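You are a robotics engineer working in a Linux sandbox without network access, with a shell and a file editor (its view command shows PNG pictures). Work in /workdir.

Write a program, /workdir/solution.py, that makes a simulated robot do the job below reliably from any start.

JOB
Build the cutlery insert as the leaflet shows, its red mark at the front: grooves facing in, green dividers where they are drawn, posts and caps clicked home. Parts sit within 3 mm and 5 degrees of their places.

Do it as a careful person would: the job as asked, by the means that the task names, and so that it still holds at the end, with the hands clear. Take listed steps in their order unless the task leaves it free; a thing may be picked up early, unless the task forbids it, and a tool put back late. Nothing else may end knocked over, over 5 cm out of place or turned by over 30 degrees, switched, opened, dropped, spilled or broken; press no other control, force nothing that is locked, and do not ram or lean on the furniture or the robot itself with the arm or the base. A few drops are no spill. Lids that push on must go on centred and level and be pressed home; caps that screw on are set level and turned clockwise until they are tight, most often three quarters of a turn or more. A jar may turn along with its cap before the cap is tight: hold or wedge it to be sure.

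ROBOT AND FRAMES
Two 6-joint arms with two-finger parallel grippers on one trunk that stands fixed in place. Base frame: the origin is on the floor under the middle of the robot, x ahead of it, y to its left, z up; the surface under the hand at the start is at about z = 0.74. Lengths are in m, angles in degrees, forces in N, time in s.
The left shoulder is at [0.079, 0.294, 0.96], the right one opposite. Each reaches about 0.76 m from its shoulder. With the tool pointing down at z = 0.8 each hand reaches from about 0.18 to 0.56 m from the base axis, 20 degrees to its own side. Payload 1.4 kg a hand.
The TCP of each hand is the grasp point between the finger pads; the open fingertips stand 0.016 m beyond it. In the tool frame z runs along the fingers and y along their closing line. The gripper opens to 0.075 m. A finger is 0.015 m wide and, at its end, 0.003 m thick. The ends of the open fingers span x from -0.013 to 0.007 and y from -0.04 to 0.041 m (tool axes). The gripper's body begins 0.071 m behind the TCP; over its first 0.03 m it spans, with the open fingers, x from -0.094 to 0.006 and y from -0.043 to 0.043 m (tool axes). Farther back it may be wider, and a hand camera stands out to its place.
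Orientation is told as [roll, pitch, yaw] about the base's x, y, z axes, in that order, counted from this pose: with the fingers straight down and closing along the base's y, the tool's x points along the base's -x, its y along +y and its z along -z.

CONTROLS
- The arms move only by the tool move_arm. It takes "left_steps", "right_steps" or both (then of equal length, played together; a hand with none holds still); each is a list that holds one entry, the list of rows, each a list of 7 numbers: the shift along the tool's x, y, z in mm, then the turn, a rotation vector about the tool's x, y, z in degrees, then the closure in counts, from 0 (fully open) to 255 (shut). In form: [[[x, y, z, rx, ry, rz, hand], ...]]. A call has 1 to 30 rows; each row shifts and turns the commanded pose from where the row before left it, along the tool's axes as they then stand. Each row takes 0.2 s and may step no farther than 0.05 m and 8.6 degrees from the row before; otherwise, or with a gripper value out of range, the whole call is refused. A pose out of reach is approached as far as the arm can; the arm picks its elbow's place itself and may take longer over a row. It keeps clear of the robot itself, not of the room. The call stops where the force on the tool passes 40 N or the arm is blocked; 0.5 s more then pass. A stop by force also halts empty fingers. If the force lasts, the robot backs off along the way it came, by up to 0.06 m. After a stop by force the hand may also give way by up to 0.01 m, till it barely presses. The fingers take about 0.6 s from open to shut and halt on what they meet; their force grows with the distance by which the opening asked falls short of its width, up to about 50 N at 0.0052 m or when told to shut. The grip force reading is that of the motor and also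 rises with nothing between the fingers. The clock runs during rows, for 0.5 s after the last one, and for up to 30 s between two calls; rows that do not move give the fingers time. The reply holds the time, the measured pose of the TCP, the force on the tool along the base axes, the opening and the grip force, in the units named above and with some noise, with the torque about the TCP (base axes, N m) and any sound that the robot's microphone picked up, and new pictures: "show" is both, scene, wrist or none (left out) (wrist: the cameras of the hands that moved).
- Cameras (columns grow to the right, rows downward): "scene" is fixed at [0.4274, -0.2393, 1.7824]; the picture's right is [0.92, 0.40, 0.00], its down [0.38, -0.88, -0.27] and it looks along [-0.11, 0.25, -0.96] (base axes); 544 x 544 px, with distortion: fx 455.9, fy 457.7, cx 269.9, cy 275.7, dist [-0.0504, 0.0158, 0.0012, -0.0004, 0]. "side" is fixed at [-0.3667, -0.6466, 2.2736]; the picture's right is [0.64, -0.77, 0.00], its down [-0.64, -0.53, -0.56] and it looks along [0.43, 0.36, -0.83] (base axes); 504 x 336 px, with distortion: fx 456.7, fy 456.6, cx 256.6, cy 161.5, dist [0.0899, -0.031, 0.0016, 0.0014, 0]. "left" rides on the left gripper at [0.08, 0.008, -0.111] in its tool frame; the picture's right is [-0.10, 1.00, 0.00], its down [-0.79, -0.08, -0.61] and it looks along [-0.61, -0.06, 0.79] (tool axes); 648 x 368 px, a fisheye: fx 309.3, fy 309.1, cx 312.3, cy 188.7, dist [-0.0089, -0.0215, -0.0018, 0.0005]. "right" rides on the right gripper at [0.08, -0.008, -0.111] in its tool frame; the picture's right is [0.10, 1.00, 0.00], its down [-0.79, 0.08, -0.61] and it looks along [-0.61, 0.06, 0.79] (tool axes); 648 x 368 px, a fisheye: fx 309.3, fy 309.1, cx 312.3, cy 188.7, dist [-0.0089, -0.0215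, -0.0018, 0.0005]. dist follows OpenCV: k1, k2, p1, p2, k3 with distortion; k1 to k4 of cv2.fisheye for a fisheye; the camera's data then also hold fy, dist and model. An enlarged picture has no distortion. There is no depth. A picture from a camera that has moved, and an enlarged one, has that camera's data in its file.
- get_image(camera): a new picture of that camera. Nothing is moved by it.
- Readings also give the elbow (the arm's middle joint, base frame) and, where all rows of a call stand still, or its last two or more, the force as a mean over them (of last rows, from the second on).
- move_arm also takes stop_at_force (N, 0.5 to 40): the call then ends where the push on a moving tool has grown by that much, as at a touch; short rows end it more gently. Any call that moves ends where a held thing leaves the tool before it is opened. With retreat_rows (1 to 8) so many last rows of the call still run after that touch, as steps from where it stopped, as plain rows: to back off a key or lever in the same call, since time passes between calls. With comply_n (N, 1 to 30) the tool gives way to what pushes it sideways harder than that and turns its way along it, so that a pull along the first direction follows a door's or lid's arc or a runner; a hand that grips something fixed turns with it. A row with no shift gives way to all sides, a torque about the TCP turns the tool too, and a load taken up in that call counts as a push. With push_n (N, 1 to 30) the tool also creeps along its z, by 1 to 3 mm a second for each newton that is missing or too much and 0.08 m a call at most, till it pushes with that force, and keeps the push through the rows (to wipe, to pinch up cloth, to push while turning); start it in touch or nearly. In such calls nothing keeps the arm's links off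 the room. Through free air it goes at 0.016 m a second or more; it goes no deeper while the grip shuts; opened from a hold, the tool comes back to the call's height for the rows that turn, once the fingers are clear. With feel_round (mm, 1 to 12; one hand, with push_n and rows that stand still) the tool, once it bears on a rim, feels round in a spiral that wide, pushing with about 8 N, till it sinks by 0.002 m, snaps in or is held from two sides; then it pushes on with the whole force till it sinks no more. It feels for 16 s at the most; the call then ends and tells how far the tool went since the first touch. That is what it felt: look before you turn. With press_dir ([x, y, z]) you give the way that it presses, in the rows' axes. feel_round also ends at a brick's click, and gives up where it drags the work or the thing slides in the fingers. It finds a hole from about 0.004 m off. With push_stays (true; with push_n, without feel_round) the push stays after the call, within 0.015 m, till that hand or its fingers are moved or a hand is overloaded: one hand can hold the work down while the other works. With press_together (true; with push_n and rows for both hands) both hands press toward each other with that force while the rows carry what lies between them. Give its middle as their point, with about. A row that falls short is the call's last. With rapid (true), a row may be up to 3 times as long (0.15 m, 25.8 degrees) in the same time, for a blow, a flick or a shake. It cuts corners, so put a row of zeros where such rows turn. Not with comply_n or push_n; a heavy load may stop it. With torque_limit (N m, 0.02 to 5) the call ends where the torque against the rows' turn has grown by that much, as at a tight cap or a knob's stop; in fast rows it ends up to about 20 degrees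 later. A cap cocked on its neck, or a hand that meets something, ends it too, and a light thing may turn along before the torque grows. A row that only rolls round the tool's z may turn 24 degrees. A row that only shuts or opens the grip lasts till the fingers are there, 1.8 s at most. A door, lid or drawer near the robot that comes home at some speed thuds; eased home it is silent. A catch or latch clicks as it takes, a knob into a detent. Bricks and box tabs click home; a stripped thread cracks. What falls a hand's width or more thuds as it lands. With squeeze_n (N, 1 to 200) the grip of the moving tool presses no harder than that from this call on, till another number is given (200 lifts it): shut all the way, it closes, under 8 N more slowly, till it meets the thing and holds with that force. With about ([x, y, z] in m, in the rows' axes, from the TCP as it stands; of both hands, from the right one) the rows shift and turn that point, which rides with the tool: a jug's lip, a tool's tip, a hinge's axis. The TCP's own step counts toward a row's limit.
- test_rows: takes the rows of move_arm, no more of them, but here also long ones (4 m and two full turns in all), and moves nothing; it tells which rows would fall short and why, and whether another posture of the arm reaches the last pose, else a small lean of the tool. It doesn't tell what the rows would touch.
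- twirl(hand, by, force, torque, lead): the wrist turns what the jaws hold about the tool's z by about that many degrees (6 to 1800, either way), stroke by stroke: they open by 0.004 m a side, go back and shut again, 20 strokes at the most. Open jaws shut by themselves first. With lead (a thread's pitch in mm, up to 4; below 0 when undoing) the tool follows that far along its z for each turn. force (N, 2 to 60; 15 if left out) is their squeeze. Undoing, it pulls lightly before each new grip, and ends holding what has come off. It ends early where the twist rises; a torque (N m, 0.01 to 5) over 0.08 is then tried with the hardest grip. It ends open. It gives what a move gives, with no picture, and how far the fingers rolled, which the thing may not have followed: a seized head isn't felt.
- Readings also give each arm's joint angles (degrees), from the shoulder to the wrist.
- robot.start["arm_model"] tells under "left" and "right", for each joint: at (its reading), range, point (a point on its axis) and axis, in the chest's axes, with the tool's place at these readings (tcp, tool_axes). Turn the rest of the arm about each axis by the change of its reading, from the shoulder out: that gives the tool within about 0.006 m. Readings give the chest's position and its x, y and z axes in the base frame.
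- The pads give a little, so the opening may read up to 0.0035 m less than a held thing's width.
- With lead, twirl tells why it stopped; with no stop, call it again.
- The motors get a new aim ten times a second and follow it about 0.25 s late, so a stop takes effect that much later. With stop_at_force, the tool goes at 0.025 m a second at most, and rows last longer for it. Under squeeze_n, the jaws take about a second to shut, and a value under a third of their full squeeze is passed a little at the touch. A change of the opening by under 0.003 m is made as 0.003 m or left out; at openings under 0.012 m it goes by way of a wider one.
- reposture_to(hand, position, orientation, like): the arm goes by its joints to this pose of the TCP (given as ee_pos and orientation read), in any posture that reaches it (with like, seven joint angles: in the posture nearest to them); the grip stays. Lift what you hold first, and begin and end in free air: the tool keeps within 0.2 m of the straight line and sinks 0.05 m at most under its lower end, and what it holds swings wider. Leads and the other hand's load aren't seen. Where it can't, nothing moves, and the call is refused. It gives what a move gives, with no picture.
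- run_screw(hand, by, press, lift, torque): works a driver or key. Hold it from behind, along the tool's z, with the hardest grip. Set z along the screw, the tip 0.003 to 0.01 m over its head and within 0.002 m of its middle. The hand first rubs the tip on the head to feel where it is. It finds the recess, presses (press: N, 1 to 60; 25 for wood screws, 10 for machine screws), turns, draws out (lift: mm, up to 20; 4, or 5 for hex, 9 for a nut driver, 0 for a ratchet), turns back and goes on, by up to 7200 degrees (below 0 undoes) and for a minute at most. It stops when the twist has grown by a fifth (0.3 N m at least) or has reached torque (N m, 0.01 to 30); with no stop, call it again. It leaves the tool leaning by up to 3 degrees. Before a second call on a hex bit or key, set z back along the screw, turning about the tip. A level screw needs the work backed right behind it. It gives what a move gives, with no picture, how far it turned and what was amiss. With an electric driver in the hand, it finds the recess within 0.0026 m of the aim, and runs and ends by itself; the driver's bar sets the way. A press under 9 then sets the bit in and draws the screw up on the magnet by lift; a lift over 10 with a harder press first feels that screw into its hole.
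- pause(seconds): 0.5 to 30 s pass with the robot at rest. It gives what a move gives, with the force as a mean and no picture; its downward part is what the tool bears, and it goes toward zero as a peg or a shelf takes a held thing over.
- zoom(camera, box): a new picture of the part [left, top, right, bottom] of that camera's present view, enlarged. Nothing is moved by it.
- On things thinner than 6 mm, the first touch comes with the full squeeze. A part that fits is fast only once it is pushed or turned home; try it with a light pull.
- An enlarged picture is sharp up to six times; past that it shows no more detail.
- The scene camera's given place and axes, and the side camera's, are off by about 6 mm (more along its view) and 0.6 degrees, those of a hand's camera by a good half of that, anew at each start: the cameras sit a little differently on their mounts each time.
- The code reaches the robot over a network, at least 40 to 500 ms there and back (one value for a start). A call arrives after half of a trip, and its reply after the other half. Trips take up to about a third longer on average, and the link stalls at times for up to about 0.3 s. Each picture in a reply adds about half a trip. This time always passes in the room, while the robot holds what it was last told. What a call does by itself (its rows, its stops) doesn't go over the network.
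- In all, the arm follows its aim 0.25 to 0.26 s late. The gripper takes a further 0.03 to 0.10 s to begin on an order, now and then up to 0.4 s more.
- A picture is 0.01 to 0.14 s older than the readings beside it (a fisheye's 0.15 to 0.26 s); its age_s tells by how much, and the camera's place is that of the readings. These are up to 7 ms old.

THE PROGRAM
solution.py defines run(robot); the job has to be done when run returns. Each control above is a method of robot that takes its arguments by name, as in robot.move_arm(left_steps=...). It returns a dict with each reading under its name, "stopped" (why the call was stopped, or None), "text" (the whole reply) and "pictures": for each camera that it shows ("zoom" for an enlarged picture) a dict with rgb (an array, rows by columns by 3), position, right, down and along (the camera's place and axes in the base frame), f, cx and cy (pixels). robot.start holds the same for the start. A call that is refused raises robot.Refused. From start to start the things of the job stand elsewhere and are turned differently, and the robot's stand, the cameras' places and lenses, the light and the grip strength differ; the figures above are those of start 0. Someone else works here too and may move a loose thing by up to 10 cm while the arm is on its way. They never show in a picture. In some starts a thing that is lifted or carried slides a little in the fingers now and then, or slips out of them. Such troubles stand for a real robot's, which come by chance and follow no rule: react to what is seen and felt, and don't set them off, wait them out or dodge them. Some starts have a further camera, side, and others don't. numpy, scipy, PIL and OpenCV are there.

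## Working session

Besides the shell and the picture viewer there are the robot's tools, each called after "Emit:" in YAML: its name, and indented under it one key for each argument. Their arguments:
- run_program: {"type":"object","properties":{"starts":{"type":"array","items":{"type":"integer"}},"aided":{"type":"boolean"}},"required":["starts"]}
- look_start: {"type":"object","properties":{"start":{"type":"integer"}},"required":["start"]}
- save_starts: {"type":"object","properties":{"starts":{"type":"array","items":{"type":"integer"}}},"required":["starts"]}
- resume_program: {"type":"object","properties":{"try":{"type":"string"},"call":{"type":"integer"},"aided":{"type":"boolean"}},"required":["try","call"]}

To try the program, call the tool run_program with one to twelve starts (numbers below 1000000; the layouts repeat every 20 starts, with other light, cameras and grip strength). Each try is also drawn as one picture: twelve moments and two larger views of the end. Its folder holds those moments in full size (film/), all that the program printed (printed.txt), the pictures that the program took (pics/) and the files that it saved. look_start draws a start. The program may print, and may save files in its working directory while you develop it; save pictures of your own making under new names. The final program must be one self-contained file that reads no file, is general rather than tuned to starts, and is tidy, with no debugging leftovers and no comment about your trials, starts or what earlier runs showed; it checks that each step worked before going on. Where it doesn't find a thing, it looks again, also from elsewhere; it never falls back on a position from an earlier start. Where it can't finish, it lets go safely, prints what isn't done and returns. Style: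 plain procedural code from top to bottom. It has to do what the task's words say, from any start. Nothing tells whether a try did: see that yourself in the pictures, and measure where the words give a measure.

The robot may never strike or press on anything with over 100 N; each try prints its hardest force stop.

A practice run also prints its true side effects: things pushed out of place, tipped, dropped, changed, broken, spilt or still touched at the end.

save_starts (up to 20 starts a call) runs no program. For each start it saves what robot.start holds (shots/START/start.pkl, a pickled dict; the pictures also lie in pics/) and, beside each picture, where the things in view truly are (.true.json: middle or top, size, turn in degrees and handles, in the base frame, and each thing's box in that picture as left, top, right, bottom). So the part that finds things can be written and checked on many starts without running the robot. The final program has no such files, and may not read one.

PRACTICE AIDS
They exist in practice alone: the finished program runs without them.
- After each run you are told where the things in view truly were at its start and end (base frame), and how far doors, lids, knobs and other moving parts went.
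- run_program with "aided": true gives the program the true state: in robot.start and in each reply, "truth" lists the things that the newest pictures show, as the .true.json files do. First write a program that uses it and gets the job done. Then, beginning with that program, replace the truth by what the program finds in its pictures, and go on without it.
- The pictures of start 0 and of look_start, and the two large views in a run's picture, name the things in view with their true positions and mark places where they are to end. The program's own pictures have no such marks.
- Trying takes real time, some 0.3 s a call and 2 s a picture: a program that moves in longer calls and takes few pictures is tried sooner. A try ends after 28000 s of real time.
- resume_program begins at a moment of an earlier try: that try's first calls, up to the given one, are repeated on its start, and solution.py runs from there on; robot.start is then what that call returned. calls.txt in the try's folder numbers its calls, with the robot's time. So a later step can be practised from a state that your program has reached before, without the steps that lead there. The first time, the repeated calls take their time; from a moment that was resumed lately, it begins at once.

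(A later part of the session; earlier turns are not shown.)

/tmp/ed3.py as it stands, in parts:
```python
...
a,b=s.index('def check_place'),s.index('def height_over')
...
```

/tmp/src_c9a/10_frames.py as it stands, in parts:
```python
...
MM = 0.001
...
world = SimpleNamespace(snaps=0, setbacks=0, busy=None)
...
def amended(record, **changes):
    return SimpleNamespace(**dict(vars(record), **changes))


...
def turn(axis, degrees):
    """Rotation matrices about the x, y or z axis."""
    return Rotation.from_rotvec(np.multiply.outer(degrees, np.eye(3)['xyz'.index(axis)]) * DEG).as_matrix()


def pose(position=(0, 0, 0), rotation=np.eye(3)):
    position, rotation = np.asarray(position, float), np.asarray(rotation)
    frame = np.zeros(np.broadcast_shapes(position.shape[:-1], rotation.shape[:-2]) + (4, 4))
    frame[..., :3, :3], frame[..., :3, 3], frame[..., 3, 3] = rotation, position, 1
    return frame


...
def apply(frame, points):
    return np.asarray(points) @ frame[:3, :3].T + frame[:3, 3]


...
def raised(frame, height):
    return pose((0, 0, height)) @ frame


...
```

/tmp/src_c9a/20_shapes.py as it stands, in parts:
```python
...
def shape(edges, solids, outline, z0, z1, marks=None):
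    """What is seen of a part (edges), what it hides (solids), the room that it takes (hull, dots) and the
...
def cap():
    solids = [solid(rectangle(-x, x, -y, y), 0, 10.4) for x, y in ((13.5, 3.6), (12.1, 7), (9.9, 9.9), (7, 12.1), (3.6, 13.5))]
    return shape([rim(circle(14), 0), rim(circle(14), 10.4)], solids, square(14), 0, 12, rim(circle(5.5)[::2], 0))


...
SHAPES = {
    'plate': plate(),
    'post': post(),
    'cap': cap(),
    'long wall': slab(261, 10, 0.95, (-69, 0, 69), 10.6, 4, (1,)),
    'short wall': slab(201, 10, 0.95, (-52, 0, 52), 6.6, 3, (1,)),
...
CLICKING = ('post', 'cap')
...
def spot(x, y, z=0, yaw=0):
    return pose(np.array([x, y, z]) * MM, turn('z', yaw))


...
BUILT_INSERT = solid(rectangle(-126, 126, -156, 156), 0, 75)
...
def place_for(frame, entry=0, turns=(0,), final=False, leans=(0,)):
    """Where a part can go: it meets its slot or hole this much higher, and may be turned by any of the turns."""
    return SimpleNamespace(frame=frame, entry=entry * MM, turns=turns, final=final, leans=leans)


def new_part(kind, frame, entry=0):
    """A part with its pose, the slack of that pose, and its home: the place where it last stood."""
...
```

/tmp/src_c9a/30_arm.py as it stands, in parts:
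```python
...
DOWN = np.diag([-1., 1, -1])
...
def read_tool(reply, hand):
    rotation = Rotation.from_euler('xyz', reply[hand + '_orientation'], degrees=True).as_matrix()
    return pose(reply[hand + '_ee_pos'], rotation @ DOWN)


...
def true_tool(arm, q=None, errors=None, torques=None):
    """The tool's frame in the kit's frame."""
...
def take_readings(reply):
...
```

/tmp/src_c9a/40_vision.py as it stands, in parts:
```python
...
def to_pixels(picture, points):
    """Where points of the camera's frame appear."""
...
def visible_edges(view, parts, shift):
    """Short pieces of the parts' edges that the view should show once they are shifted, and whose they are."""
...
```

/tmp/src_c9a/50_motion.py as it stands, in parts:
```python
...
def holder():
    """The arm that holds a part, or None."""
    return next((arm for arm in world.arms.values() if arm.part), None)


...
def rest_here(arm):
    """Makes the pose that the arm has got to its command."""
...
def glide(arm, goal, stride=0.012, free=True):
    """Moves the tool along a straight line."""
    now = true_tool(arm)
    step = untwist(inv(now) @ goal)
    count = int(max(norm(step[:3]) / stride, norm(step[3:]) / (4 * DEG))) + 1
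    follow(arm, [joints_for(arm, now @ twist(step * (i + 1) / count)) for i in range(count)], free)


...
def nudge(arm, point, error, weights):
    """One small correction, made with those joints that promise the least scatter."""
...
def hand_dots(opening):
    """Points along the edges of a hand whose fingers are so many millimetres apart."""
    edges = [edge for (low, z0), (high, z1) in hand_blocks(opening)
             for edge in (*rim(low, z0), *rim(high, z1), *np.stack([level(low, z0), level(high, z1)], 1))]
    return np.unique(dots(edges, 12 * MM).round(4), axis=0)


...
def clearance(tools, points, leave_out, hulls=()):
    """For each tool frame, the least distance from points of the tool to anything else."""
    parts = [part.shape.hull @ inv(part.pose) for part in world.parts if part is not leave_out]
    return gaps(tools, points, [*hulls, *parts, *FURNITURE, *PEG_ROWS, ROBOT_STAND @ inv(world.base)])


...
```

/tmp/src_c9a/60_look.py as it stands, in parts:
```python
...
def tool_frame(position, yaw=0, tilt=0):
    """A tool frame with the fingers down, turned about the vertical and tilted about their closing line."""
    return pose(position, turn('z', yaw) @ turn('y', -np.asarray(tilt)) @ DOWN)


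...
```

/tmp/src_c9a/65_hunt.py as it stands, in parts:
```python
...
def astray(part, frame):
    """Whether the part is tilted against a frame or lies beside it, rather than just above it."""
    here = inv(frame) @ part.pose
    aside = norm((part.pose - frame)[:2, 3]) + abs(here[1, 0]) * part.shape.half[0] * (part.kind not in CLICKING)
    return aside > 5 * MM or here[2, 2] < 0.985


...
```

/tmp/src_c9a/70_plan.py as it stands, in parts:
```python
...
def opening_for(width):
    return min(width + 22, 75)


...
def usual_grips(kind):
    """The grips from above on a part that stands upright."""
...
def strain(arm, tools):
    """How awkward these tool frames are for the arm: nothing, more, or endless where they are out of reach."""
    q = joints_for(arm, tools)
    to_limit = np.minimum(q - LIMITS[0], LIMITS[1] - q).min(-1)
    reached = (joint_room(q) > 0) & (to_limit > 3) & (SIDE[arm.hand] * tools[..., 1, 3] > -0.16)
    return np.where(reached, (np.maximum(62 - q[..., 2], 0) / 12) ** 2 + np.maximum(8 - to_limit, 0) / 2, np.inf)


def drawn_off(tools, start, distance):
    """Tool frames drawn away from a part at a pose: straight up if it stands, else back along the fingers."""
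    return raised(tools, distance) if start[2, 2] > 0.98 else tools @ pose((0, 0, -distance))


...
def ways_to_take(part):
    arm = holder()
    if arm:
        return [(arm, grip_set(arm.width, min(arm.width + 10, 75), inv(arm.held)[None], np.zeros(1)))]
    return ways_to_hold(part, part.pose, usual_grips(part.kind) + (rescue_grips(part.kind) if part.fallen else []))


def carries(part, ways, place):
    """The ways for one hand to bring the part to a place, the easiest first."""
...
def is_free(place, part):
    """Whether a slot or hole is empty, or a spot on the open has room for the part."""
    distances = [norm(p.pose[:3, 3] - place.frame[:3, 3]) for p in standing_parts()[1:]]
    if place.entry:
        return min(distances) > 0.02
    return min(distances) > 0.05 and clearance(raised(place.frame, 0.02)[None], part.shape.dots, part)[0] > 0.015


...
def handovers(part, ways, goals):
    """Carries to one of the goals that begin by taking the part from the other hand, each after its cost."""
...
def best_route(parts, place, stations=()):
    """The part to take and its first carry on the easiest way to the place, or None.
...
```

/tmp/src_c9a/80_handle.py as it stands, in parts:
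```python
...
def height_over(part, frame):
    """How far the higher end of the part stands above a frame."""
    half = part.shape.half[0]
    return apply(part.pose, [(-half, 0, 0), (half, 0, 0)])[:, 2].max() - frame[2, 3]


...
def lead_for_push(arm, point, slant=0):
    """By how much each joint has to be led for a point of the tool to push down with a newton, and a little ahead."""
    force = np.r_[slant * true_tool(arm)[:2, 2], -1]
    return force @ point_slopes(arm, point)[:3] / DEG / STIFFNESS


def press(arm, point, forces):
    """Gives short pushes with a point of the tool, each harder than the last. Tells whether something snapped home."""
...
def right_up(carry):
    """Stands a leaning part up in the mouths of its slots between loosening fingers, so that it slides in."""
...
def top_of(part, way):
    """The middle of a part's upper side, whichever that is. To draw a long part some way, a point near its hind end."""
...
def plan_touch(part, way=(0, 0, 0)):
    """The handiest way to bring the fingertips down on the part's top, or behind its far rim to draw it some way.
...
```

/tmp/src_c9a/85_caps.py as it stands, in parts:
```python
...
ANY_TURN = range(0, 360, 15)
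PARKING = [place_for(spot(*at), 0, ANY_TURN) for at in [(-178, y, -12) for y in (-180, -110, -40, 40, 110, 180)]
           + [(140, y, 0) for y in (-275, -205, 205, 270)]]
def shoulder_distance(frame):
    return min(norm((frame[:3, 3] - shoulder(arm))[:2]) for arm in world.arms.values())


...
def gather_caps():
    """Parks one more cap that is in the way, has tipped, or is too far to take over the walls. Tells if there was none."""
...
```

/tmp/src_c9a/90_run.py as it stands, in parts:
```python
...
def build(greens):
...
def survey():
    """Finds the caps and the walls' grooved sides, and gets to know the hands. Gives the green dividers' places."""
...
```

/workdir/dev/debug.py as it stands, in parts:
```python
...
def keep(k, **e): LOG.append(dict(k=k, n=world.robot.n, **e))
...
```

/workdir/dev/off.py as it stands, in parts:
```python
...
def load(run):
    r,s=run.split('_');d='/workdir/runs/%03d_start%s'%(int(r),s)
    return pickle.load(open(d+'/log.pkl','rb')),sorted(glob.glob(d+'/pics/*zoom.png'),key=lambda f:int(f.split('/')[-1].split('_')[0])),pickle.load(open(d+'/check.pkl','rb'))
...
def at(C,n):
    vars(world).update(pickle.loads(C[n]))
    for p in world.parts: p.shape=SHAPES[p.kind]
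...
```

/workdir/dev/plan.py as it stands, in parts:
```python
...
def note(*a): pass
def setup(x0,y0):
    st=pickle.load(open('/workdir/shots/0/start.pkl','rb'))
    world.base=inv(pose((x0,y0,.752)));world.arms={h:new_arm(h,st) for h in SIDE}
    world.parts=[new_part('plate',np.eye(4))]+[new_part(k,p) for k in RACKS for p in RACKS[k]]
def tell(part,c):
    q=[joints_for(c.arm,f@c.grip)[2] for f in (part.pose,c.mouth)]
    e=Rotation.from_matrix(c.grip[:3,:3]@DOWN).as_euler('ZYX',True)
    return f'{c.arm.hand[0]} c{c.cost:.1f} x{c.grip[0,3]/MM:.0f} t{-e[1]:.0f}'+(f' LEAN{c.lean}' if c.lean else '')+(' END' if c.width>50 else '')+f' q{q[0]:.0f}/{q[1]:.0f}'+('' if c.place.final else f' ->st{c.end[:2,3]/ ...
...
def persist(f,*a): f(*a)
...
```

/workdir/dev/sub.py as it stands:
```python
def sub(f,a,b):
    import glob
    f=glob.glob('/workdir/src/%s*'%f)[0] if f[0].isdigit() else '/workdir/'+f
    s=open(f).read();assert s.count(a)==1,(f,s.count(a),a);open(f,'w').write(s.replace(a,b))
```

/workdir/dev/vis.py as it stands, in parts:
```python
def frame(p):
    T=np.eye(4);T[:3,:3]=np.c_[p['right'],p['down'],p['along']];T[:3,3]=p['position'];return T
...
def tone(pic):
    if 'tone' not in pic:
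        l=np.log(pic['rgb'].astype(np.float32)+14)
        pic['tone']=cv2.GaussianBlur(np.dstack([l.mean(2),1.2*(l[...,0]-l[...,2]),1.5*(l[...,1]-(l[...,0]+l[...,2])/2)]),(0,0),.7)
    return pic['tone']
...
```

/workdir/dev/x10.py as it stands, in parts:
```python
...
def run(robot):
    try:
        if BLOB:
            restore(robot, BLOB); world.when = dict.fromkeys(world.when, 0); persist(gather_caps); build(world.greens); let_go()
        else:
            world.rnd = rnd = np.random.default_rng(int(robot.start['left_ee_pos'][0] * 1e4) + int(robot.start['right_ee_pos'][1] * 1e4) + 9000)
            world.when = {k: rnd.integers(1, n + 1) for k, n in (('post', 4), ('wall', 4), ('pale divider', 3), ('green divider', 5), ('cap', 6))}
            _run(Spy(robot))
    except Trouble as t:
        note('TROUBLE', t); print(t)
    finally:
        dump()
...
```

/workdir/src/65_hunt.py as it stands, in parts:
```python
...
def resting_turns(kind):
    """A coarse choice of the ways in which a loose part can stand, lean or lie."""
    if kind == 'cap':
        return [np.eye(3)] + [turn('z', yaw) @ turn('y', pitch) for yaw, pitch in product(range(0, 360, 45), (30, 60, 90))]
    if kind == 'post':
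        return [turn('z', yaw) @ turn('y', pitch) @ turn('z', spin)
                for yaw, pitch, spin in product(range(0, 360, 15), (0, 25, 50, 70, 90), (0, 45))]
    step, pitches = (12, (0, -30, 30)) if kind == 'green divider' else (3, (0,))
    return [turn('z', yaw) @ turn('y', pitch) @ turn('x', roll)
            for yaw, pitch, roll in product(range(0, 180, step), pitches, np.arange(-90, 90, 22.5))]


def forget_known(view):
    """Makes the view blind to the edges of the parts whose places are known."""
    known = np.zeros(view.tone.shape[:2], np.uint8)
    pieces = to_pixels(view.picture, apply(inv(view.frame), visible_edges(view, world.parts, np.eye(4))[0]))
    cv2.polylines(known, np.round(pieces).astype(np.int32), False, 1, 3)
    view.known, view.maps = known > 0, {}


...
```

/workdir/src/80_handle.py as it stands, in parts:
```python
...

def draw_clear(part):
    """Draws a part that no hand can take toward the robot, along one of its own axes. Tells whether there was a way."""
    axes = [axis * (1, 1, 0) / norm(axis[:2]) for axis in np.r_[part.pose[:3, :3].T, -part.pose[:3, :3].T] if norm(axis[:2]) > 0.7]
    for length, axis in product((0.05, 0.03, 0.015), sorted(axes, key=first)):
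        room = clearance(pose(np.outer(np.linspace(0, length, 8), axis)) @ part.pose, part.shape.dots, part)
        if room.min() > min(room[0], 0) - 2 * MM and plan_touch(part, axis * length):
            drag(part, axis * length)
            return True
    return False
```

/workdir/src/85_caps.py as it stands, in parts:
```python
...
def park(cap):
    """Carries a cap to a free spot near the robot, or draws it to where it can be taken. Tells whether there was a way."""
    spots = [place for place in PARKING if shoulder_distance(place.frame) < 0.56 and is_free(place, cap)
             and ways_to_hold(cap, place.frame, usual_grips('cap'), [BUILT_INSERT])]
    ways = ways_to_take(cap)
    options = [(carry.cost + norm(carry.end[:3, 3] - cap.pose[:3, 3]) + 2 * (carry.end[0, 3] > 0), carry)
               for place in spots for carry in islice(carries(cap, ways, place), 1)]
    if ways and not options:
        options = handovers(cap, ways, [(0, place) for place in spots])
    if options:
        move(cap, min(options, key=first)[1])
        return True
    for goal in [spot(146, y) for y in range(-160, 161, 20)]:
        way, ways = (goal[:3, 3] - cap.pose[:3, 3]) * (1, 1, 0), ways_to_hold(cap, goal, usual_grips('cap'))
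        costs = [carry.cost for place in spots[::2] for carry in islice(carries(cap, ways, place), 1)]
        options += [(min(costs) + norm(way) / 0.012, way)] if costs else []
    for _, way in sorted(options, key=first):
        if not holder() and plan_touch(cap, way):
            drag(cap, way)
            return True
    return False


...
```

```bash
cd /workdir && cat dev/sub.py && cat > /tmp/e1.py <<'P'
import sys;sys.path.insert(0,'/workdir/dev')
from sub import sub
# A: both arms are re-synchronised
sub('50','''            rest_here(arm)
            raise''','''            rest_here()
            raise''')
sub('50','''def rest_here(arm):
    """Makes the pose that the arm has got to its command."""
    reply, hand = world.reply, arm.hand
    arm.aim = read_tool(reply, hand)
    with suppress(world.robot.Refused):
        take_readings(world.robot.reposture_to(hand=hand, position=list(reply[hand + '_ee_pos']), like=list(
            reply[hand + '_joint angles']), orientation=list(reply[hand + '_orientation'])))
''','''def rest_here():
    """Makes the poses that the arms have got to their commands; a stop of one arm resets those of both."""
    for hand, arm in world.arms.items():
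        arm.aim = read_tool(world.reply, hand)
        position, orientation, like = (list(world.reply[hand + key]) for key in ('_ee_pos', '_orientation', '_joint angles'))
        with suppress(world.robot.Refused):
            take_readings(world.robot.reposture_to(hand=hand, position=position, orientation=orientation, like=like))
''')
sub('50','''        keep('steer', e=weights @ error, lead=arm.lead[1] - arm.lead[0])
        worst.append(abs(weights @ error).max())
        if worst[-1] < 1 + 0.05 * attempt or attempt > 1 and min(worst[-3:]) > max(4, 0.9 * max(worst[-3:])):
            break
        nudge(arm, held[:3, 3], error, weights)
    return attempt == 0
''','''        keep('steer', e=weights @ error, lead=arm.lead[1] - arm.lead[0], mid=arm.lead.mean(0), hand=arm.hand)
        worst.append(abs(weights @ error).max())
        if worst[-1] < 1 + 0.05 * attempt:
            return attempt == 0
        if attempt > 1 and min(worst[-3:]) > max(4, 0.9 * max(worst[-3:])):
            break
        nudge(arm, held[:3, 3], error, weights)
    note('steer gave up', np.round(worst[-3:], 1))
    rest_here()
    return False
''')
# clicks
sub('10','world = SimpleNamespace(snaps=0, setbacks=0, busy=None)','world = SimpleNamespace(setbacks=0, busy=None)')
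sub('30','''    world.snaps += any(sound in reply['text'] for sound in ('snap', 'click'))
''','''    if world.busy and any(sound in reply['text'] for sound in ('snap', 'click')):
        world.busy.clicked = True
''')
sub('80','''def press(arm, point, forces):
    """Gives short pushes with a point of the tool, each harder than the last. Tells whether something snapped home."""
    start, lead, snaps = arm.q, lead_for_push(arm, point, 0.3), world.snaps
''','''def press(arm, point, part, forces):
    """Gives the part short pushes with a point of the tool, each harder than the last, until it clicks."""
    start, lead = arm.q, lead_for_push(arm, point, 0.3)
''')
sub('80','''world.snaps > snaps, world.reply[arm.hand + '_contact_force'], (arm.q - start).round(1))
        if world.snaps > snaps:
            break
    return world.snaps > snaps
''','''part.clicked, world.reply[arm.hand + '_contact_force'], (arm.q - start).round(1))
        if part.clicked:
            break
''')
sub('80','''        snaps = world.snaps
        enter(carry)
        if carry.lean:
            right_up(carry)
        elif part.kind not in CLICKING:
            glide(arm, raised(carry.release, -0.002) @ inv(arm.held), 0.005, False)
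        elif place.final:
            part.clicked = world.snaps > snaps or press(arm, arm.held[:3, 3], (20, 26, 32))
''','''        part.clicked = False
        enter(carry)
        if carry.lean:
            right_up(carry)
        elif part.kind not in CLICKING:
            glide(arm, raised(carry.release, -0.002) @ inv(arm.held), 0.005, False)
        elif place.final and not part.clicked:
            press(arm, arm.held[:3, 3], part, (20, 26, 32))
''')
sub('90','''        part.clicked = press(arm, tip, forces if clicking else (7,)) or part.clicked
''','''        press(arm, tip, part, forces if clicking else (7,))
''')
# C: slide check
sub('80','''def enter(carry):
''','''def slides_on(carry):
    """Tries whether a wall or divider whose lower end is at its grooves goes on down them."""
    arm = carry.arm
    if carry.lean or arm.part.kind in CLICKING:
        return True
    glide(arm, raised(carry.mouth, -0.022) @ inv(arm.held), 0.005, False)
    note('slid', round(-height_over(arm.part, carry.mouth) / MM, 1), world.reply[arm.hand + '_contact_force'])
    return height_over(arm.part, carry.mouth) < -0.009


def enter(carry):
''')
sub('80','''        if height_over(arm.part, carry.mouth) < -0.36 * depth and not astray(arm.part, carry.mouth):
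            return
        glide(arm, raised(true_tool(arm), 0.016), 0.006, False)
''','''        if height_over(arm.part, carry.mouth) < -0.36 * depth and not astray(arm.part, carry.mouth) and slides_on(carry):
            return
        glide(arm, raised(true_tool(arm), 0.015 - min(height_over(arm.part, carry.mouth), 0)), 0.006, False)
''')
# B: clearance of shut fingers too
sub('70','''def ways_to_hold(part, start, sets, hulls=()):
''','''def hand_room(tools, way, part, hulls=()):
    """For each tool frame, how far the fingertips and the rest of the hand keep from other things, open and shut."""
    points = np.unique(np.r_[hand_dots(way.opening), hand_dots(way.width)], axis=0)
    tips = points[:, 2] > -0.02
    return np.array([clearance(tools, points[some], part, hulls) for some in (tips, ~tips)])


def ways_to_hold(part, start, sets, hulls=()):
''')
sub('70','''        some = some[clearance(drawn_off(tools[some], start, 0.003), hand_dots(choice.opening), part, hulls) > 2.5 * MM]
''','''        room = hand_room(drawn_off(tools[some], start, 0.003), choice, part, hulls)
        costs[some] += np.maximum(10 - room[1] / MM, 0) / 4
        some = some[room.min(0) > 2.5 * MM]
''')
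sub('70','''        if clearance(tool[None], hand_dots(opening_for(carry.width)), part)[0] > 2.5 * MM:
''','''        if hand_room(tool[None], amended(carry, opening=opening_for(carry.width)), part).min() > 2.5 * MM:
''')
P
cd dev && python3 plan.py "[(0.39,0),(0.44,.05),(0.49,.05),(0.54,0),(0.54,.05)]" > /tmp/plan_old.txt; cd .. && python3 /tmp/e1.py && grep -n "snaps" src/*.py; cd dev && python3 plan.py "[(0.39,0),(0.44,.05),(0.49,.05),(0.54,0),(0.54,.05)]" > /tmp/plan_new.txt; diff /tmp/plan_old.txt /tmp/plan_new.txt
```

```text
def sub(f,a,b):
    import glob
    f=glob.glob('/workdir/src/%s*'%f)[0] if f[0].isdigit() else '/workdir/'+f
    s=open(f).read();assert s.count(a)==1,(f,s.count(a),a);open(f,'w').write(s.replace(a,b))
2c2
<    post [ 108. -138.] l c0.0 x0 t15 q140/68 ->st[-108. -138.]0 | r c0.0 x-3 t10 q132/70
---
>    post [ 108. -138.] l c0.0 x-3 t15 q142/68 ->st[-108. -138.]-90 | r c0.0 x-0 t10 q132/70
4c4
<    post [-108. -138.] l c0.0 x0 t15 q109/68
---
>    post [-108. -138.] l c0.0 x-3 t15 q113/68
8c8
<    short [   0. -138.] l c1.5 x-19 t40 q152/64
---
>    short [   0. -138.] l c1.8 x-18 t35 q147/58
18,22c18,22
<    cap [ 108. -138.] r c0.0 x-3 t10 q68/67
<    cap [108. 138.] l c0.0 x-3 t10 q68/67
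<    cap [-108. -138.] r c0.0 x-3 t10 q68/128
<    cap [-108.  138.] l c0.0 x-3 t10 q68/128
< 3.2 s
---
>    cap [ 108. -138.] FAIL
>    cap [108. 138.] FAIL
>    cap [-108. -138.] FAIL
>    cap [-108.  138.] FAIL
> 6.8 s
24c24
<    post [ 108. -138.] l c2.9 x-6 t50 q157/57
---
>    post [ 108. -138.] l c4.6 x-6 t50 q157/57
32c32
<    pale  [ 0. 69.] r c1.6 x-19 t40 q140/62
---
>    pale  [ 0. 69.] r c1.9 x-40 t35 q140/60
40,44c40,44
<    cap [ 108. -138.] r c0.4 x-6 t25 q71/65
<    cap [108. 138.] l c0.2 x-5 t20 q69/71
<    cap [-108. -138.] r c0.2 x-5 t20 q61/121
<    cap [-108.  138.] l c0.2 x-5 t20 q69/133
< 10.5 s
---
>    cap [ 108. -138.] FAIL
>    cap [108. 138.] FAIL
>    cap [-108. -138.] FAIL
>    cap [-108.  138.] FAIL
> 18.2 s
52c52
<    short [   0. -138.] l c1.7 x-19 t40 q129/61
---
>    short [   0. -138.] l c2.0 x-40 t35 q130/60
54,55c54,55
<    pale  [ 0. 69.] r c3.3 x-75 t40 q141/63
<    pale  [0. 0.] r c1.0 x-6 t35 q120/64
---
>    pale  [ 0. 69.] r c4.0 x-75 t40 q141/63
>    pale  [0. 0.] r c1.1 x-40 t30 q124/66
57,60c57,60
<    green [ 52. 104.] r c0.0 x-3 t10 q112/71 ->st[ -52. -104.]90 | l c1.6 x6 t35 q80/58
<    green [ 52. -34.] r c2.9 x0 t40 END q134/65
<    green [ 0. 34.] r c3.5 x0 t45 END q129/66
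<    green [-52. 104.] r c3.7 x-7 t40 q79/52
---
>    green [ 52. 104.] r c0.0 x-3 t10 q112/71 ->st[ -52. -104.]90 | l c1.8 x-5 t40 q83/60
>    green [ 52. -34.] r c2.9 x0 t40 END q124/65
>    green [ 0. 34.] r c3.5 x0 t45 END q118/66
>    green [-52. 104.] r c3.7 x-7 t40 q110/52
62,66c62,66
<    cap [ 108. -138.] r c1.0 x-0 t35 q128/67
<    cap [108. 138.] l c0.6 x-3 t30 q145/68
<    cap [-108. -138.] r c0.0 x-1 t10 q106/97
<    cap [-108.  138.] l c0.0 x-1 t10 q124/110
< 12.3 s
---
>    cap [ 108. -138.] FAIL
>    cap [108. 138.] FAIL
>    cap [-108. -138.] FAIL
>    cap [-108.  138.] FAIL
> 20.1 s
69c69
<    post [108. 138.] l c1.5 x-5 t40 q81/62
---
>    post [108. 138.] l c2.1 x-5 t40 q81/62
76,77c76,77
<    pale  [ 0. 69.] r c2.3 x-41 t40 q122/59
<    pale  [0. 0.] r c1.1 x-18 t35 q110/67
---
>    pale  [ 0. 69.] r c3.0 x-41 t40 q122/59
>    pale  [0. 0.] r c1.1 x-40 t30 q110/66
80,88c80,88
<    green [ 52. -34.] r c3.2 x0 t40 END q127/60
<    green [ 0. 34.] r c3.3 x0 t40 END q115/60
<    green [-52. 104.] r c3.8 x0 t45 END q108/59
<    green [ -52. -104.] r c2.1 x0 t25 END q59/87
<    cap [ 108. -138.] r c1.5 x-6 t40 q104/63
<    cap [108. 138.] l c1.5 x-6 t40 q140/63
<    cap [-108. -138.] r c0.0 x-3 t10 q105/91
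<    cap [-108.  138.] l c0.0 x-3 t10 q105/91
< 9.5 s
---
>    green [ 52. -34.] r c3.2 x0 t40 END q115/60
>    green [ 0. 34.] r c3.3 x0 t40 END q102/60
>    green [-52. 104.] r c3.8 x0 t45 END q94/59
>    green [ -52. -104.] r c0.0 x-4 t15 q89/66
>    cap [ 108. -138.] FAIL
>    cap [108. 138.] FAIL
>    cap [-108. -138.] FAIL
>    cap [-108.  138.] FAIL
> 14.8 s
91c91
<    post [108. 138.] l c1.4 x-5 t35 q76/58
---
>    post [108. 138.] l c1.5 x-5 t35 q76/58
96c96
<    short [   0. -138.] l c3.3 x-75 t40 q131/63
---
>    short [   0. -138.] l c4.7 x-74 t35 q125/54
99c99
<    pale  [0. 0.] r c1.9 x-41 t40 q122/67
---
>    pale  [0. 0.] r c2.3 x-40 t35 q116/58
101,104c101,104
<    green [ 52. 104.] r c0.3 x-17 t20 q103/63 ->st[ -52. -104.]90 | l c8.2 x6 t35 LEAN12 q60/63
<    green [ 52. -34.] r c4.8 x0 t45 END q128/54
<    green [ 0. 34.] r c8.1 x0 t45 END q116/48
<    green [-52. 104.] r c2.1 x0 t30 END q83/67 ->st[-52. -34.]90 | l c0.3 x17 t20 q61/77
---
>    green [ 52. 104.] r c0.3 x-17 t20 q103/63 ->st[ -52. -104.]90 | l c8.4 x6 t35 LEAN12 q60/63
>    green [ 52. -34.] r c4.8 x0 t45 END q116/54
>    green [ 0. 34.] r c8.1 x0 t45 END q104/48
>    green [-52. 104.] r c1.0 x-6 t35 q93/63 ->st[-52. -34.]90 | l c0.3 x17 t20 q61/77
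106,110c106,110
<    cap [ 108. -138.] r c2.0 x-7 t45 q87/66
<    cap [108. 138.] l c1.4 x-7 t40 q147/65
<    cap [-108. -138.] r c0.0 x-3 t10 q94/83
<    cap [-108.  138.] l c0.0 x-3 t10 q113/97
< 10.1 s
---
>    cap [ 108. -138.] FAIL
>    cap [108. 138.] FAIL
>    cap [-108. -138.] FAIL
>    cap [-108.  138.] FAIL
> 14.6 s
```

```bash
cd /workdir && cat > /tmp/e2.py <<'P'
import sys;sys.path.insert(0,'/workdir/dev')
from sub import sub
sub('70','''    """For each tool frame, how far the fingertips and the rest of the hand keep from other things, open and shut."""
    points = np.unique(np.r_[hand_dots(way.opening), hand_dots(way.width)], axis=0)
    tips = points[:, 2] > -0.02
    return np.array([clearance(tools, points[some], part, hulls) for some in (tips, ~tips)])
''','''    """For each tool frame, the room round the open fingertips and that round the rest of the hand, open or shut."""
    wide = hand_dots(way.opening)
    both = np.unique(np.r_[wide, hand_dots(way.width)], axis=0)
    return np.array([clearance(tools, points, part, hulls) for points in (wide[wide[:, 2] > -0.02], both[both[:, 2] <= -0.02])])
''')
sub('70','np.maximum(10 - room[1] / MM, 0) / 4','np.maximum(7 - room[1] / MM, 0) / 6')
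P
python3 /tmp/e2.py; cd dev && python3 plan.py "[(0.39,0),(0.44,.05),(0.49,.05),(0.54,0),(0.54,.05)]" > /tmp/plan_new.txt; diff /tmp/plan_old.txt /tmp/plan_new.txt | grep "^[<>]" | cut -c1-100
cat > t21.py <<'P'
from off import *
L,Z,C=load('37_89');at(C,825)
for p in world.parts: p.shape=SHAPES[p.kind]
caps=[p for p in world.parts if p.kind=='cap' and not p.done]
for c in caps:
    print(c.pose[:3,3]/MM,[(a.hand,len(w.costs),w.costs.min().round(1)) for a,w in ways_to_take(c)])
part,carry=best_route(caps[:1],place_for(spot(-108,-138,60.7),6.5,ANY_TURN,True));print(tell(part,carry),Rotation.from_matrix((part.pose@carry.grip)[:3,:3]@DOWN).as_euler('ZYX',True),hand_room((raised(part.pose,.003)@carry.grip)[None],carry,part).T/MM)
P
python3 t21.py
```

```text
< 3.2 s
> 4.6 s
<    post [ 108. -138.] l c2.9 x-6 t50 q157/57
>    post [ 108. -138.] l c3.6 x-6 t50 q157/57
< 10.5 s
> 15.8 s
<    green [ 52. -34.] r c2.9 x0 t40 END q134/65
<    green [ 0. 34.] r c3.5 x0 t45 END q129/66
<    green [-52. 104.] r c3.7 x-7 t40 q79/52
>    green [ 52. -34.] r c2.9 x0 t40 END q124/65
>    green [ 0. 34.] r c3.5 x0 t45 END q118/66
>    green [-52. 104.] r c3.7 x-7 t40 q110/52
<    cap [ 108. -138.] r c1.0 x-0 t35 q128/67
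>    cap [ 108. -138.] r c1.0 x-2 t35 q133/67
<    cap [-108. -138.] r c0.0 x-1 t10 q106/97
<    cap [-108.  138.] l c0.0 x-1 t10 q124/110
< 12.3 s
>    cap [-108. -138.] r c0.0 x-0 t10 q106/97
>    cap [-108.  138.] l c0.0 x1 t10 q125/110
> 17.3 s
<    green [ 52. -34.] r c3.2 x0 t40 END q127/60
<    green [ 0. 34.] r c3.3 x0 t40 END q115/60
<    green [-52. 104.] r c3.8 x0 t45 END q108/59
<    green [ -52. -104.] r c2.1 x0 t25 END q59/87
>    green [ 52. -34.] r c3.2 x0 t40 END q115/60
>    green [ 0. 34.] r c3.3 x0 t40 END q102/60
>    green [-52. 104.] r c3.8 x0 t45 END q94/59
>    green [ -52. -104.] r c0.0 x-4 t15 q89/66
<    cap [-108. -138.] r c0.0 x-3 t10 q105/91
<    cap [-108.  138.] l c0.0 x-3 t10 q105/91
< 9.5 s
>    cap [-108. -138.] r c0.0 x-0 t10 q105/91
>    cap [-108.  138.] l c0.0 x1 t10 q105/90
> 13.2 s
<    short [   0. -138.] l c3.3 x-75 t40 q131/63
>    short [   0. -138.] l c4.6 x-74 t35 q125/54
<    green [ 52. -34.] r c4.8 x0 t45 END q128/54
<    green [ 0. 34.] r c8.1 x0 t45 END q116/48
<    green [-52. 104.] r c2.1 x0 t30 END q83/67 ->st[-52. -34.]90 | l c0.3 x17 t20 q61/77
>    green [ 52. -34.] r c4.8 x0 t45 END q116/54
>    green [ 0. 34.] r c8.1 x0 t45 END q104/48
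>    green [-52. 104.] r c1.0 x-6 t35 q93/63 ->st[-52. -34.]90 | l c0.3 x17 t20 q61/77
<    cap [108. 138.] l c1.4 x-7 t40 q147/65
<    cap [-108. -138.] r c0.0 x-3 t10 q94/83
<    cap [-108.  138.] l c0.0 x-3 t10 q113/97
< 10.1 s
>    cap [108. 138.] l c1.4 x-6 t40 q146/65
>    cap [-108. -138.] r c0.0 x-0 t10 q94/83
>    cap [-108.  138.] l c0.0 x1 t10 q113/96
> 13.3 s
[-179.8  -179.52  -11.77] [('right', 3, np.float64(0.2))]
[156.16 168.16  -0.  ] [('left', 18, np.float64(0.2))]
r c0.2 x0 t-0 q134/113 [-45.02   0.16   0.15] [[5.63 7.86]]
```

```bash
cd /workdir/dev && cat > t22.py <<'P'
from plan import *
for x0,y0 in [(0.39,0),(0.39,.05),(0.44,0),(0.44,.05),(0.49,.05),(0.54,0),(0.54,.05)]:
    setup(x0,y0);cap=new_part('cap',spot(170,0));out=[];out2=[]
    for at in [(-178,y,-12) for y in (-250,-180,-110,-40,40,110,180,250)]+[(140,y,0) for y in (-275,-205,205,270)]:
        f=spot(*at);w=ways_to_hold(cap,f,usual_grips('cap'),[BUILT_INSERT])
        n=sum(len(c.costs) for a,c in w);room=max([hand_room(raised(f@c.grips,.003),c,cap,[BUILT_INSERT])[1].max() for a,c in w],default=0)
        out.append(f'{n:3d}/{room/MM:2.0f}'+('*' if shoulder_distance(f)>.56 else ' '))
    print(x0,y0,*out,sep='\t')
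P
python3 t22.py
```

```text
0.39	0	  1/ 5 	  0/ 0 	  0/ 0 	  0/ 0 	  0/ 0 	  0/ 0 	  0/ 0 	  0/ 0 	 39/26 	 60/20 	 17/15 	 38/11 
0.39	0.05	  1/ 5 	  0/ 0 	  0/ 0 	  0/ 0 	  0/ 0 	  0/ 0 	  0/ 0 	  0/ 0 	 39/26 	 57/20 	 17/15 	 37/11 
0.44	0	 27/11 	  7/11 	  0/ 0 	  0/ 0 	  0/ 0 	  0/ 0 	  7/ 5 	 26/11 	 25/17 	 27/18 	  4/ 8 	 20/11 
0.44	0.05	 27/11 	  5/ 9 	  0/ 0 	  0/ 0 	  0/ 0 	  0/ 0 	  8/ 5 	 26/11 	 25/17 	 17/15 	  8/ 8 	 18/11 
0.49	0.05	 78/19 	 39/19 	 23/16 	 24/16 	 23/16 	 23/21 	 34/12 	 77/25 	  7/ 8*	  3/ 5*	  0/ 0*	  2/ 8*
0.54	0	119/27 	 70/26 	 59/30 	 59/30 	 59/30 	 59/30 	 61/22 	116/28 	  0/ 0*	  0/ 0*	  0/ 0*	  0/ 0*
0.54	0.05	118/27 	 69/26 	 60/30 	 57/30 	 60/30 	 45/14 	 64/22 	116/28 	  0/ 0*	  0/ 0*	  0/ 0*	  0/ 0*
```

```bash
cd /workdir && cat > /tmp/e3.py <<'P'
import sys;sys.path.insert(0,'/workdir/dev')
from sub import sub
sub('85','''for y in (-180, -110, -40, 40, 110, 180)]''','''for y in (-250, -180, -110, -40, 40, 110, 180, 250)]''')
sub('85','''    spots = [place for place in PARKING if shoulder_distance(place.frame) < 0.56 and is_free(place, cap)
             and ways_to_hold(cap, place.frame, usual_grips('cap'), [BUILT_INSERT])]
    ways = ways_to_take(cap)
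    options = [(carry.cost + norm(carry.end[:3, 3] - cap.pose[:3, 3]) + 2 * (carry.end[0, 3] > 0), carry)
               for place in spots for carry in islice(carries(cap, ways, place), 1)]
    if ways and not options:
        options = handovers(cap, ways, [(0, place) for place in spots])
''','''    spots, ways = parking_spots(cap), ways_to_take(cap)
    options = [(carry.cost + later + norm(carry.end[:3, 3] - cap.pose[:3, 3]), carry)
               for later, place in spots for carry in islice(carries(cap, ways, place), 1)]
    if ways and not options:
        options = handovers(cap, ways, spots)
''')
sub('85','''for place in spots[::2] for carry''','''for _, place in spots[:4] for carry''')
sub('85','''def park(cap):
''','''def parking_spots(cap):
    """The free spots near the robot, each after the cost of taking the cap from there once the insert stands."""
    spots = []
    for place in PARKING:
        if shoulder_distance(place.frame) < 0.56 and is_free(place, cap):
            count = sum(len(way.grips) for _, way in ways_to_hold(cap, place.frame, usual_grips('cap'), [BUILT_INSERT]))
            spots += [(14 / count + (place.frame[0, 3] > 0), place)] if count else []
    return sorted(spots, key=first)


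def park(cap):
''')
P
python3 /tmp/e3.py; cd dev; cat > t23.py <<'P'
from plan import *
import plan
def move(part,c): part.pose=c.end;part.home=place_for(c.end);plan.LOG+=c.arm.hand[0]
def drag(part,way): part.pose=pose(way)@part.pose;part.home=place_for(part.pose);plan.LOG+='d'
plan.move=move;plan.drag=drag
for x0,y0 in eval(sys.argv[1]):
    print(x0,y0)
    for x in eval(sys.argv[2]):
        out=[]
        for y in eval(sys.argv[3]):
            setup(x0,y0);cap=new_part('cap',spot(x,y));world.parts.append(cap);plan.LOG=''
            for _ in range(4):
                if gather_caps(): break
            out.append(plan.LOG+('' if cap.pose[0,3]<0 or shoulder_distance(cap.pose)<.575 else 'X') or '.')
        print(x,*['%-4s'%o for o in out],flush=True)
P
(python3 t23.py "[(0.54,0)]" "(140,155,178)" "range(-220,221,30)" > /tmp/m1.txt &  python3 t23.py "[(0.54,.05)]" "(140,155,178)" "range(-220,221,30)" > /tmp/m2.txt; wait); python3 -c "print('   ',*['%-4d'%y for y in range(-220,221,30)])"; cat /tmp/m1.txt /tmp/m2.txt
```

```text
    -220 -190 -160 -130 -100 -70  -40  -10  20   50   80   110  140  170  200 
0.54 0
140 r    r    r    r    r    r    dr   dr   dl   dl   l    l    X    X    X   
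155 r    r    r    r    r    r    dr   dr   dl   dl   l    l    X    X    X   
178 dr   dr   dr   dr   dr   dr   dr   dr   dl   dl   dl   dl   dl   dl   X   
0.54 0.05
140 r    r    r    r    dr   dr   dl   dl   l    l    l    l    l    X    X   
155 r    r    dr   dr   dr   dr   dl   dl   l    l    l    l    l    X    X   
178 dr   dr   dr   dr   dr   dr   dl   dl   dl   dl   dl   l    l    l    X   
```

```bash
cd /workdir && cat > /tmp/e4.py <<'P'
import sys;sys.path.insert(0,'/workdir/dev')
from sub import sub
sub('80','''or behind its far rim to draw it some way.''','''or behind its rim to draw it some way.''')
sub('80','''    top = top_of(part, way) - (0, 0, stud * MM)
''','''    top, back = top_of(part, way) - (0, 0, stud * MM), -np.divide(way, norm(way) or 1)
''')
sub('80','''        tool = tool_frame(top + turn('z', heading)[:, 0] * beyond * MM, heading, tilt)
        tool = tool @ pose(rotation=turn('z', -roll)) @ pose(-tip)
        tools = pose([(0, 0, 0.02), (0, 0, -beyond * MM / 6), np.add(way, (0, 0, -beyond * MM / 6))]) @ tool
        cost = strain(arm, tools).max() + (tilt / 30) ** 2 + abs(yaw) / 30 + abs(roll) / 90 - beyond / 2
        if cost < np.inf and turn('z', heading)[:, 0] @ way <= -0.5 * norm(way):
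''','''        along, across, _ = back @ turn('z', heading)
        tool = tool_frame(top + back * beyond * MM, heading, tilt) @ pose(rotation=turn('z', -roll)) @ pose(-tip)
        sink = np.array((0, 0, -beyond / 6 - 4 * across ** 2)) * MM
        tools = pose([(0, 0, 0.02), sink, sink + way]) @ tool
        cost = strain(arm, tools).max() + (tilt / 30) ** 2 + abs(yaw) / 30 + abs(roll) / 90 - beyond / 2 + 3 * across ** 2
        if cost < np.inf and along > -0.25:
''')
P
python3 /tmp/e4.py; cd dev;(python3 t23.py "[(0.54,0)]" "(140,155,178)" "range(-70,271,30)" > /tmp/m1.txt &  python3 t23.py "[(0.54,.05)]" "(140,155,178)" "range(-70,271,30)" > /tmp/m2.txt; wait); python3 -c "print('   ',*['%-4d'%y for y in range(-70,271,30)])"; cat /tmp/m1.txt /tmp/m2.txt
```

```text
    -70  -40  -10  20   50   80   110  140  170  200  230  260 
0.54 0
140 r    dr   dr   dl   dl   l    l    dl   X    X    X    X   
155 r    dr   dr   dl   dl   l    l    dl   X    X    X    X   
178 dr   dr   dr   dl   dl   dl   dl   dl   dl   dl   X    dl  
0.54 0.05
140 dr   dl   dl   l    l    l    l    l    X    X    X    X   
155 dr   dl   dl   l    l    l    l    l    X    dl   dl   X   
178 dr   dl   dl   dl   dl   dl   l    l    l    dl   dl   dl  
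```

```bash
cd /workdir && cat > /tmp/e5.py <<'P'
import sys;sys.path.insert(0,'/workdir/dev')
from sub import sub
sub('90',"    if kind != 'cap' or gather_caps():\n","    if gather_caps():\n")
sub('90',"""        greens = survey()
        persist(gather_caps)
        build(greens)
""","""        build(survey())
""")
P
python3 /tmp/e5.py; sed -i 's/persist(gather_caps); //' dev/x*.py; cd dev; cat > t24.py <<'P'
from plan import *
import plan,copy,io,contextlib
def move(part,c): part.pose=c.end;part.home=place_for(c.end);plan.LOG+=c.arm.hand[0]
def drag(part,way): part.pose=pose(way)@part.pose;part.home=place_for(part.pose);plan.LOG+='d'
plan.move=move;plan.drag=drag
x0,y0=eval(sys.argv[1]);setup(x0,y0);W=[[p.pose for p in world.parts]];f=plan.fit_in
def fit(kind,*a):
    if kind!='cap': f(kind,*a);W.append([p.pose for p in world.parts])
plan.fit_in=fit
with contextlib.redirect_stdout(io.StringIO()): build(((52, 103.5), (52, -34.5), (0, 34.5), (-52, 103.5), (-52, -103.5)))
print(x0,y0)
for x in eval(sys.argv[2]):
    out=[]
    for y in eval(sys.argv[3]):
        setup(x0,y0);cap=new_part('cap',spot(x,y));world.parts.append(cap);plan.LOG='';k='X'
        for i in (0,1,2,4,6,8,16):
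            for p,f_ in zip(world.parts,W[i]): p.pose=f_
            for _ in range(4):
                if gather_caps(): break
            if cap.pose[0,3]<0 or shoulder_distance(cap.pose)<.575: k=str(i);break
        out.append(plan.LOG+k)
    print(x,*['%-4s'%o for o in out],flush=True)
P
(python3 t24.py "(0.54,0)" "(140,155,178)" "range(150,291,20)" > /tmp/m1.txt &  python3 t24.py "(0.54,.05)" "(140,155,178)" "range(150,291,20)" > /tmp/m2.txt; wait); python3 -c "print('   ',*['%-4d'%y for y in range(150,291,20)])"; cat /tmp/m1.txt /tmp/m2.txt
```

```text
    150  170  190  210  230  250  270  290 
0.54 0
140 dl0  X    l8   l6   l4   l8   l6   l8  
155 l0   X    l8   l6   l4   l4   l6   l6  
178 l0   dl0  dl0  dl0  l4   l6   dl0  l6  
0.54 0.05
140 dl0  dl4  dl4  l6   l4   l8   l6   l8  
155 l0   dl2  dl0  dl0  dl0  l4   dl0  l6  
178 l0   l0   l0   dl0  dl0  dl0  dl0  dl0 
```

```bash
cd /workdir && cat > /tmp/e6.py <<'P'
import sys;sys.path.insert(0,'/workdir/dev')
from sub import sub
sub('80','''def draw_clear(part):
''','''def can_drag(part, way):
    room = clearance(pose(np.outer(np.linspace(0, 1, 10), way)) @ part.pose, part.shape.dots, part)
    return not holder() and room.min() > min(room[0], 0) - 2 * MM and plan_touch(part, way)


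def draw_clear(part):
''')
sub('80','''        room = clearance(pose(np.outer(np.linspace(0, length, 8), axis)) @ part.pose, part.shape.dots, part)
        if room.min() > min(room[0], 0) - 2 * MM and plan_touch(part, axis * length):
''','''        if can_drag(part, axis * length):
''')
sub('85',"        if not holder() and plan_touch(cap, way):\n","        if can_drag(cap, way):\n")
P
python3 /tmp/e6.py; grep -l "locate(" dev/*.py; python3 - <<'P'
import pickle,glob
for d in sorted(glob.glob('/workdir/runs/0[23][0-9]_start*')):
    try: L=pickle.load(open(d+'/log.pkl','rb'))
    except Exception: continue
    last=None;out=[]
    for i,e in enumerate(L):
        if e['k']=='fit': last=e
        if e['k']=='note' and e['text'].startswith('fits') and last and last['what']=='green divider':
            nx=[x['text'] for x in L[i+1:i+3] if x['k']=='note' and 'found' in x['text'] and 'trouble' not in x['text']]
            out.append((e['n'],[v[0] for v in last['views']],nx[0][22:] if nx else ''))
    if out: print(d[14:],len(out),out[0],[o for o in out[1:] if o[2]][:2])
P
```

```text
dev/t8.py
027_start1 1 (128, [56, 57, 58], '3 0.75 [-131. -222.   25.] [ 0. -0.  1.]') []
028_start2 1 (43, [18, 19, 20], '3 0.77 [ -69. -216.   15.] [ 0.   -1.    0.03]') []
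029_start1 1 (726, [334, 335, 336], '3 0.67 [ -83. -215.   25.] [0.01 0.   1.  ]') []
032_start60 1 (714, [296, 297, 298], '3 0.73 [ -17. -186.   15.] [ 0.   -1.    0.02]') []
032_start77 98 (855, [354, 355, 356], '') [(1027, [434, 435, 436], '3 0.56 [ 62. 161.  51.] [-0.04  0.34  0.94]'), (1216, [529, 530, 531], '3 0.57 [ 80. 100.  14.] [ 0.09 -0.99  0.11]')]
034_start71 1 (957, [310, 311, 312], '3 0.71 [-48. 100.  80.] [0.09 0.16 0.98]') []
035_start77 16 (11, [1, 2, 3], '') [(118, [55, 56, 58], 'r is not to be found')]
037_start87 106 (742, [340, 341, 342], '') [(976, [467, 468, 469], '3 0.57 [ 71. -27.  19.] [ 0.07 -0.99  0.1 ]'), (1066, [499, 500, 501], '3 0.68 [ 65. -26.  23.] [ 0.33 -0.94  0.11]')]
```

```bash
cd /workdir && cat > /tmp/e7.py <<'P'
import sys;sys.path.insert(0,'/workdir/dev')
from sub import sub
sub('65','''    step, pitches = (12, (0, -30, 30)) if''','''    step, pitches = (12, range(-60, 91, 30)) if''')
sub('65','''def forget_known(view):
    """Makes the view blind to the edges of the parts whose places are known."""
    known = np.zeros(view.tone.shape[:2], np.uint8)
    pieces = to_pixels(view.picture, apply(inv(view.frame), visible_edges(view, world.parts, np.eye(4))[0]))
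    cv2.polylines(known, np.round(pieces).astype(np.int32), False, 1, 3)
    view.known, view.maps = known > 0, {}
''','''def whole_pixels(view, points):
    return np.clip(to_pixels(view.picture, apply(inv(view.frame), points)) + 0.5, 0, view.size - 1).astype(np.int32)


def forget_known(view):
    """Makes the view blind to the edges and the colour of the parts whose places are known."""
    known = np.zeros(view.tone.shape[:2], np.uint8)
    cv2.polylines(known, whole_pixels(view, visible_edges(view, world.parts, np.eye(4))[0]), False, 1, 3)
    view.known, view.maps = known > 0, {}
    view.green = (view.tone @ (0, -0.42, 0.67) > 0.12).astype(np.float32)
    for part in world.parts:
        if part.kind == 'green divider':
            cv2.fillConvexPoly(view.green, cv2.convexHull(whole_pixels(view, apply(part.pose, part.shape.dots))), 0.2)


def green_share(part, views):
    """How much of what the views should show of the part's faces is green."""
    faces = SimpleNamespace(pose=part.pose, shape=SimpleNamespace(edges=GREEN_FACES, solids=part.shape.solids))
    shown = [(view, whole_pixels(view, visible_edges(view, [faces], np.eye(4))[0].mean(1))) for view in views]
    return np.concatenate([view.green[pixels[:, 1], pixels[:, 0]] for view, pixels in shown] + [[0]]).mean()
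''')
P
cat dev/t8.py
```

```text
from off import *
import sys
ims=[];R={}
for run in sys.argv[1].split(','):
    L,Z,C=load(run)
    for e in L:
        if e['k']!='drop' or (len(sys.argv)>2 and e['kind'][:3] not in sys.argv[2]): continue
        at(C,e['check']);part=world.busy;world.parts=[p for p in world.parts if p is not part]
        views=[]
        for n,f,r in e['views']:
            v=view_of(Z,n,f);v.robot=r;views.append(v)
        t=time.time();sc,fr=locate(part,views,e['pose'][:3,3])
        part.pose=fr;print(run,e['check'],part.kind,round(sc,2),apply(fr,part.shape.middle)/MM,'up',fr[2,:3],round(time.time()-t))
        R[run,e['check']]=fr
        c=apply(fr,part.shape.middle)
        for v in views[1:2]:
            overlay([v],[part],'/tmp/o%s.png'%run,k=1);im=cv2.imread('/tmp/o%s.png'%run)
            u=to_pixels(v.picture,apply(inv(v.frame),apply(fr,part.shape.dots)));m=(u.min(0)+u.max(0))/2;h=max(np.ptp(u,axis=0).max()/2+25,80)
            im=cv2.resize(cv2.getRectSubPix(im,(int(2*h),)*2,tuple(map(float,m))),(310,310),interpolation=cv2.INTER_AREA)
            cv2.putText(im,f"{run} {e['check']} {sc:.2f}",(4,16),0,.55,(0,255,255),2);cv2.imwrite(f"/tmp/dr_{run}_{e['check']:03d}.png",im)
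    pickle.dump(R,open(f'/tmp/poses_{run}.pkl','wb'))
```

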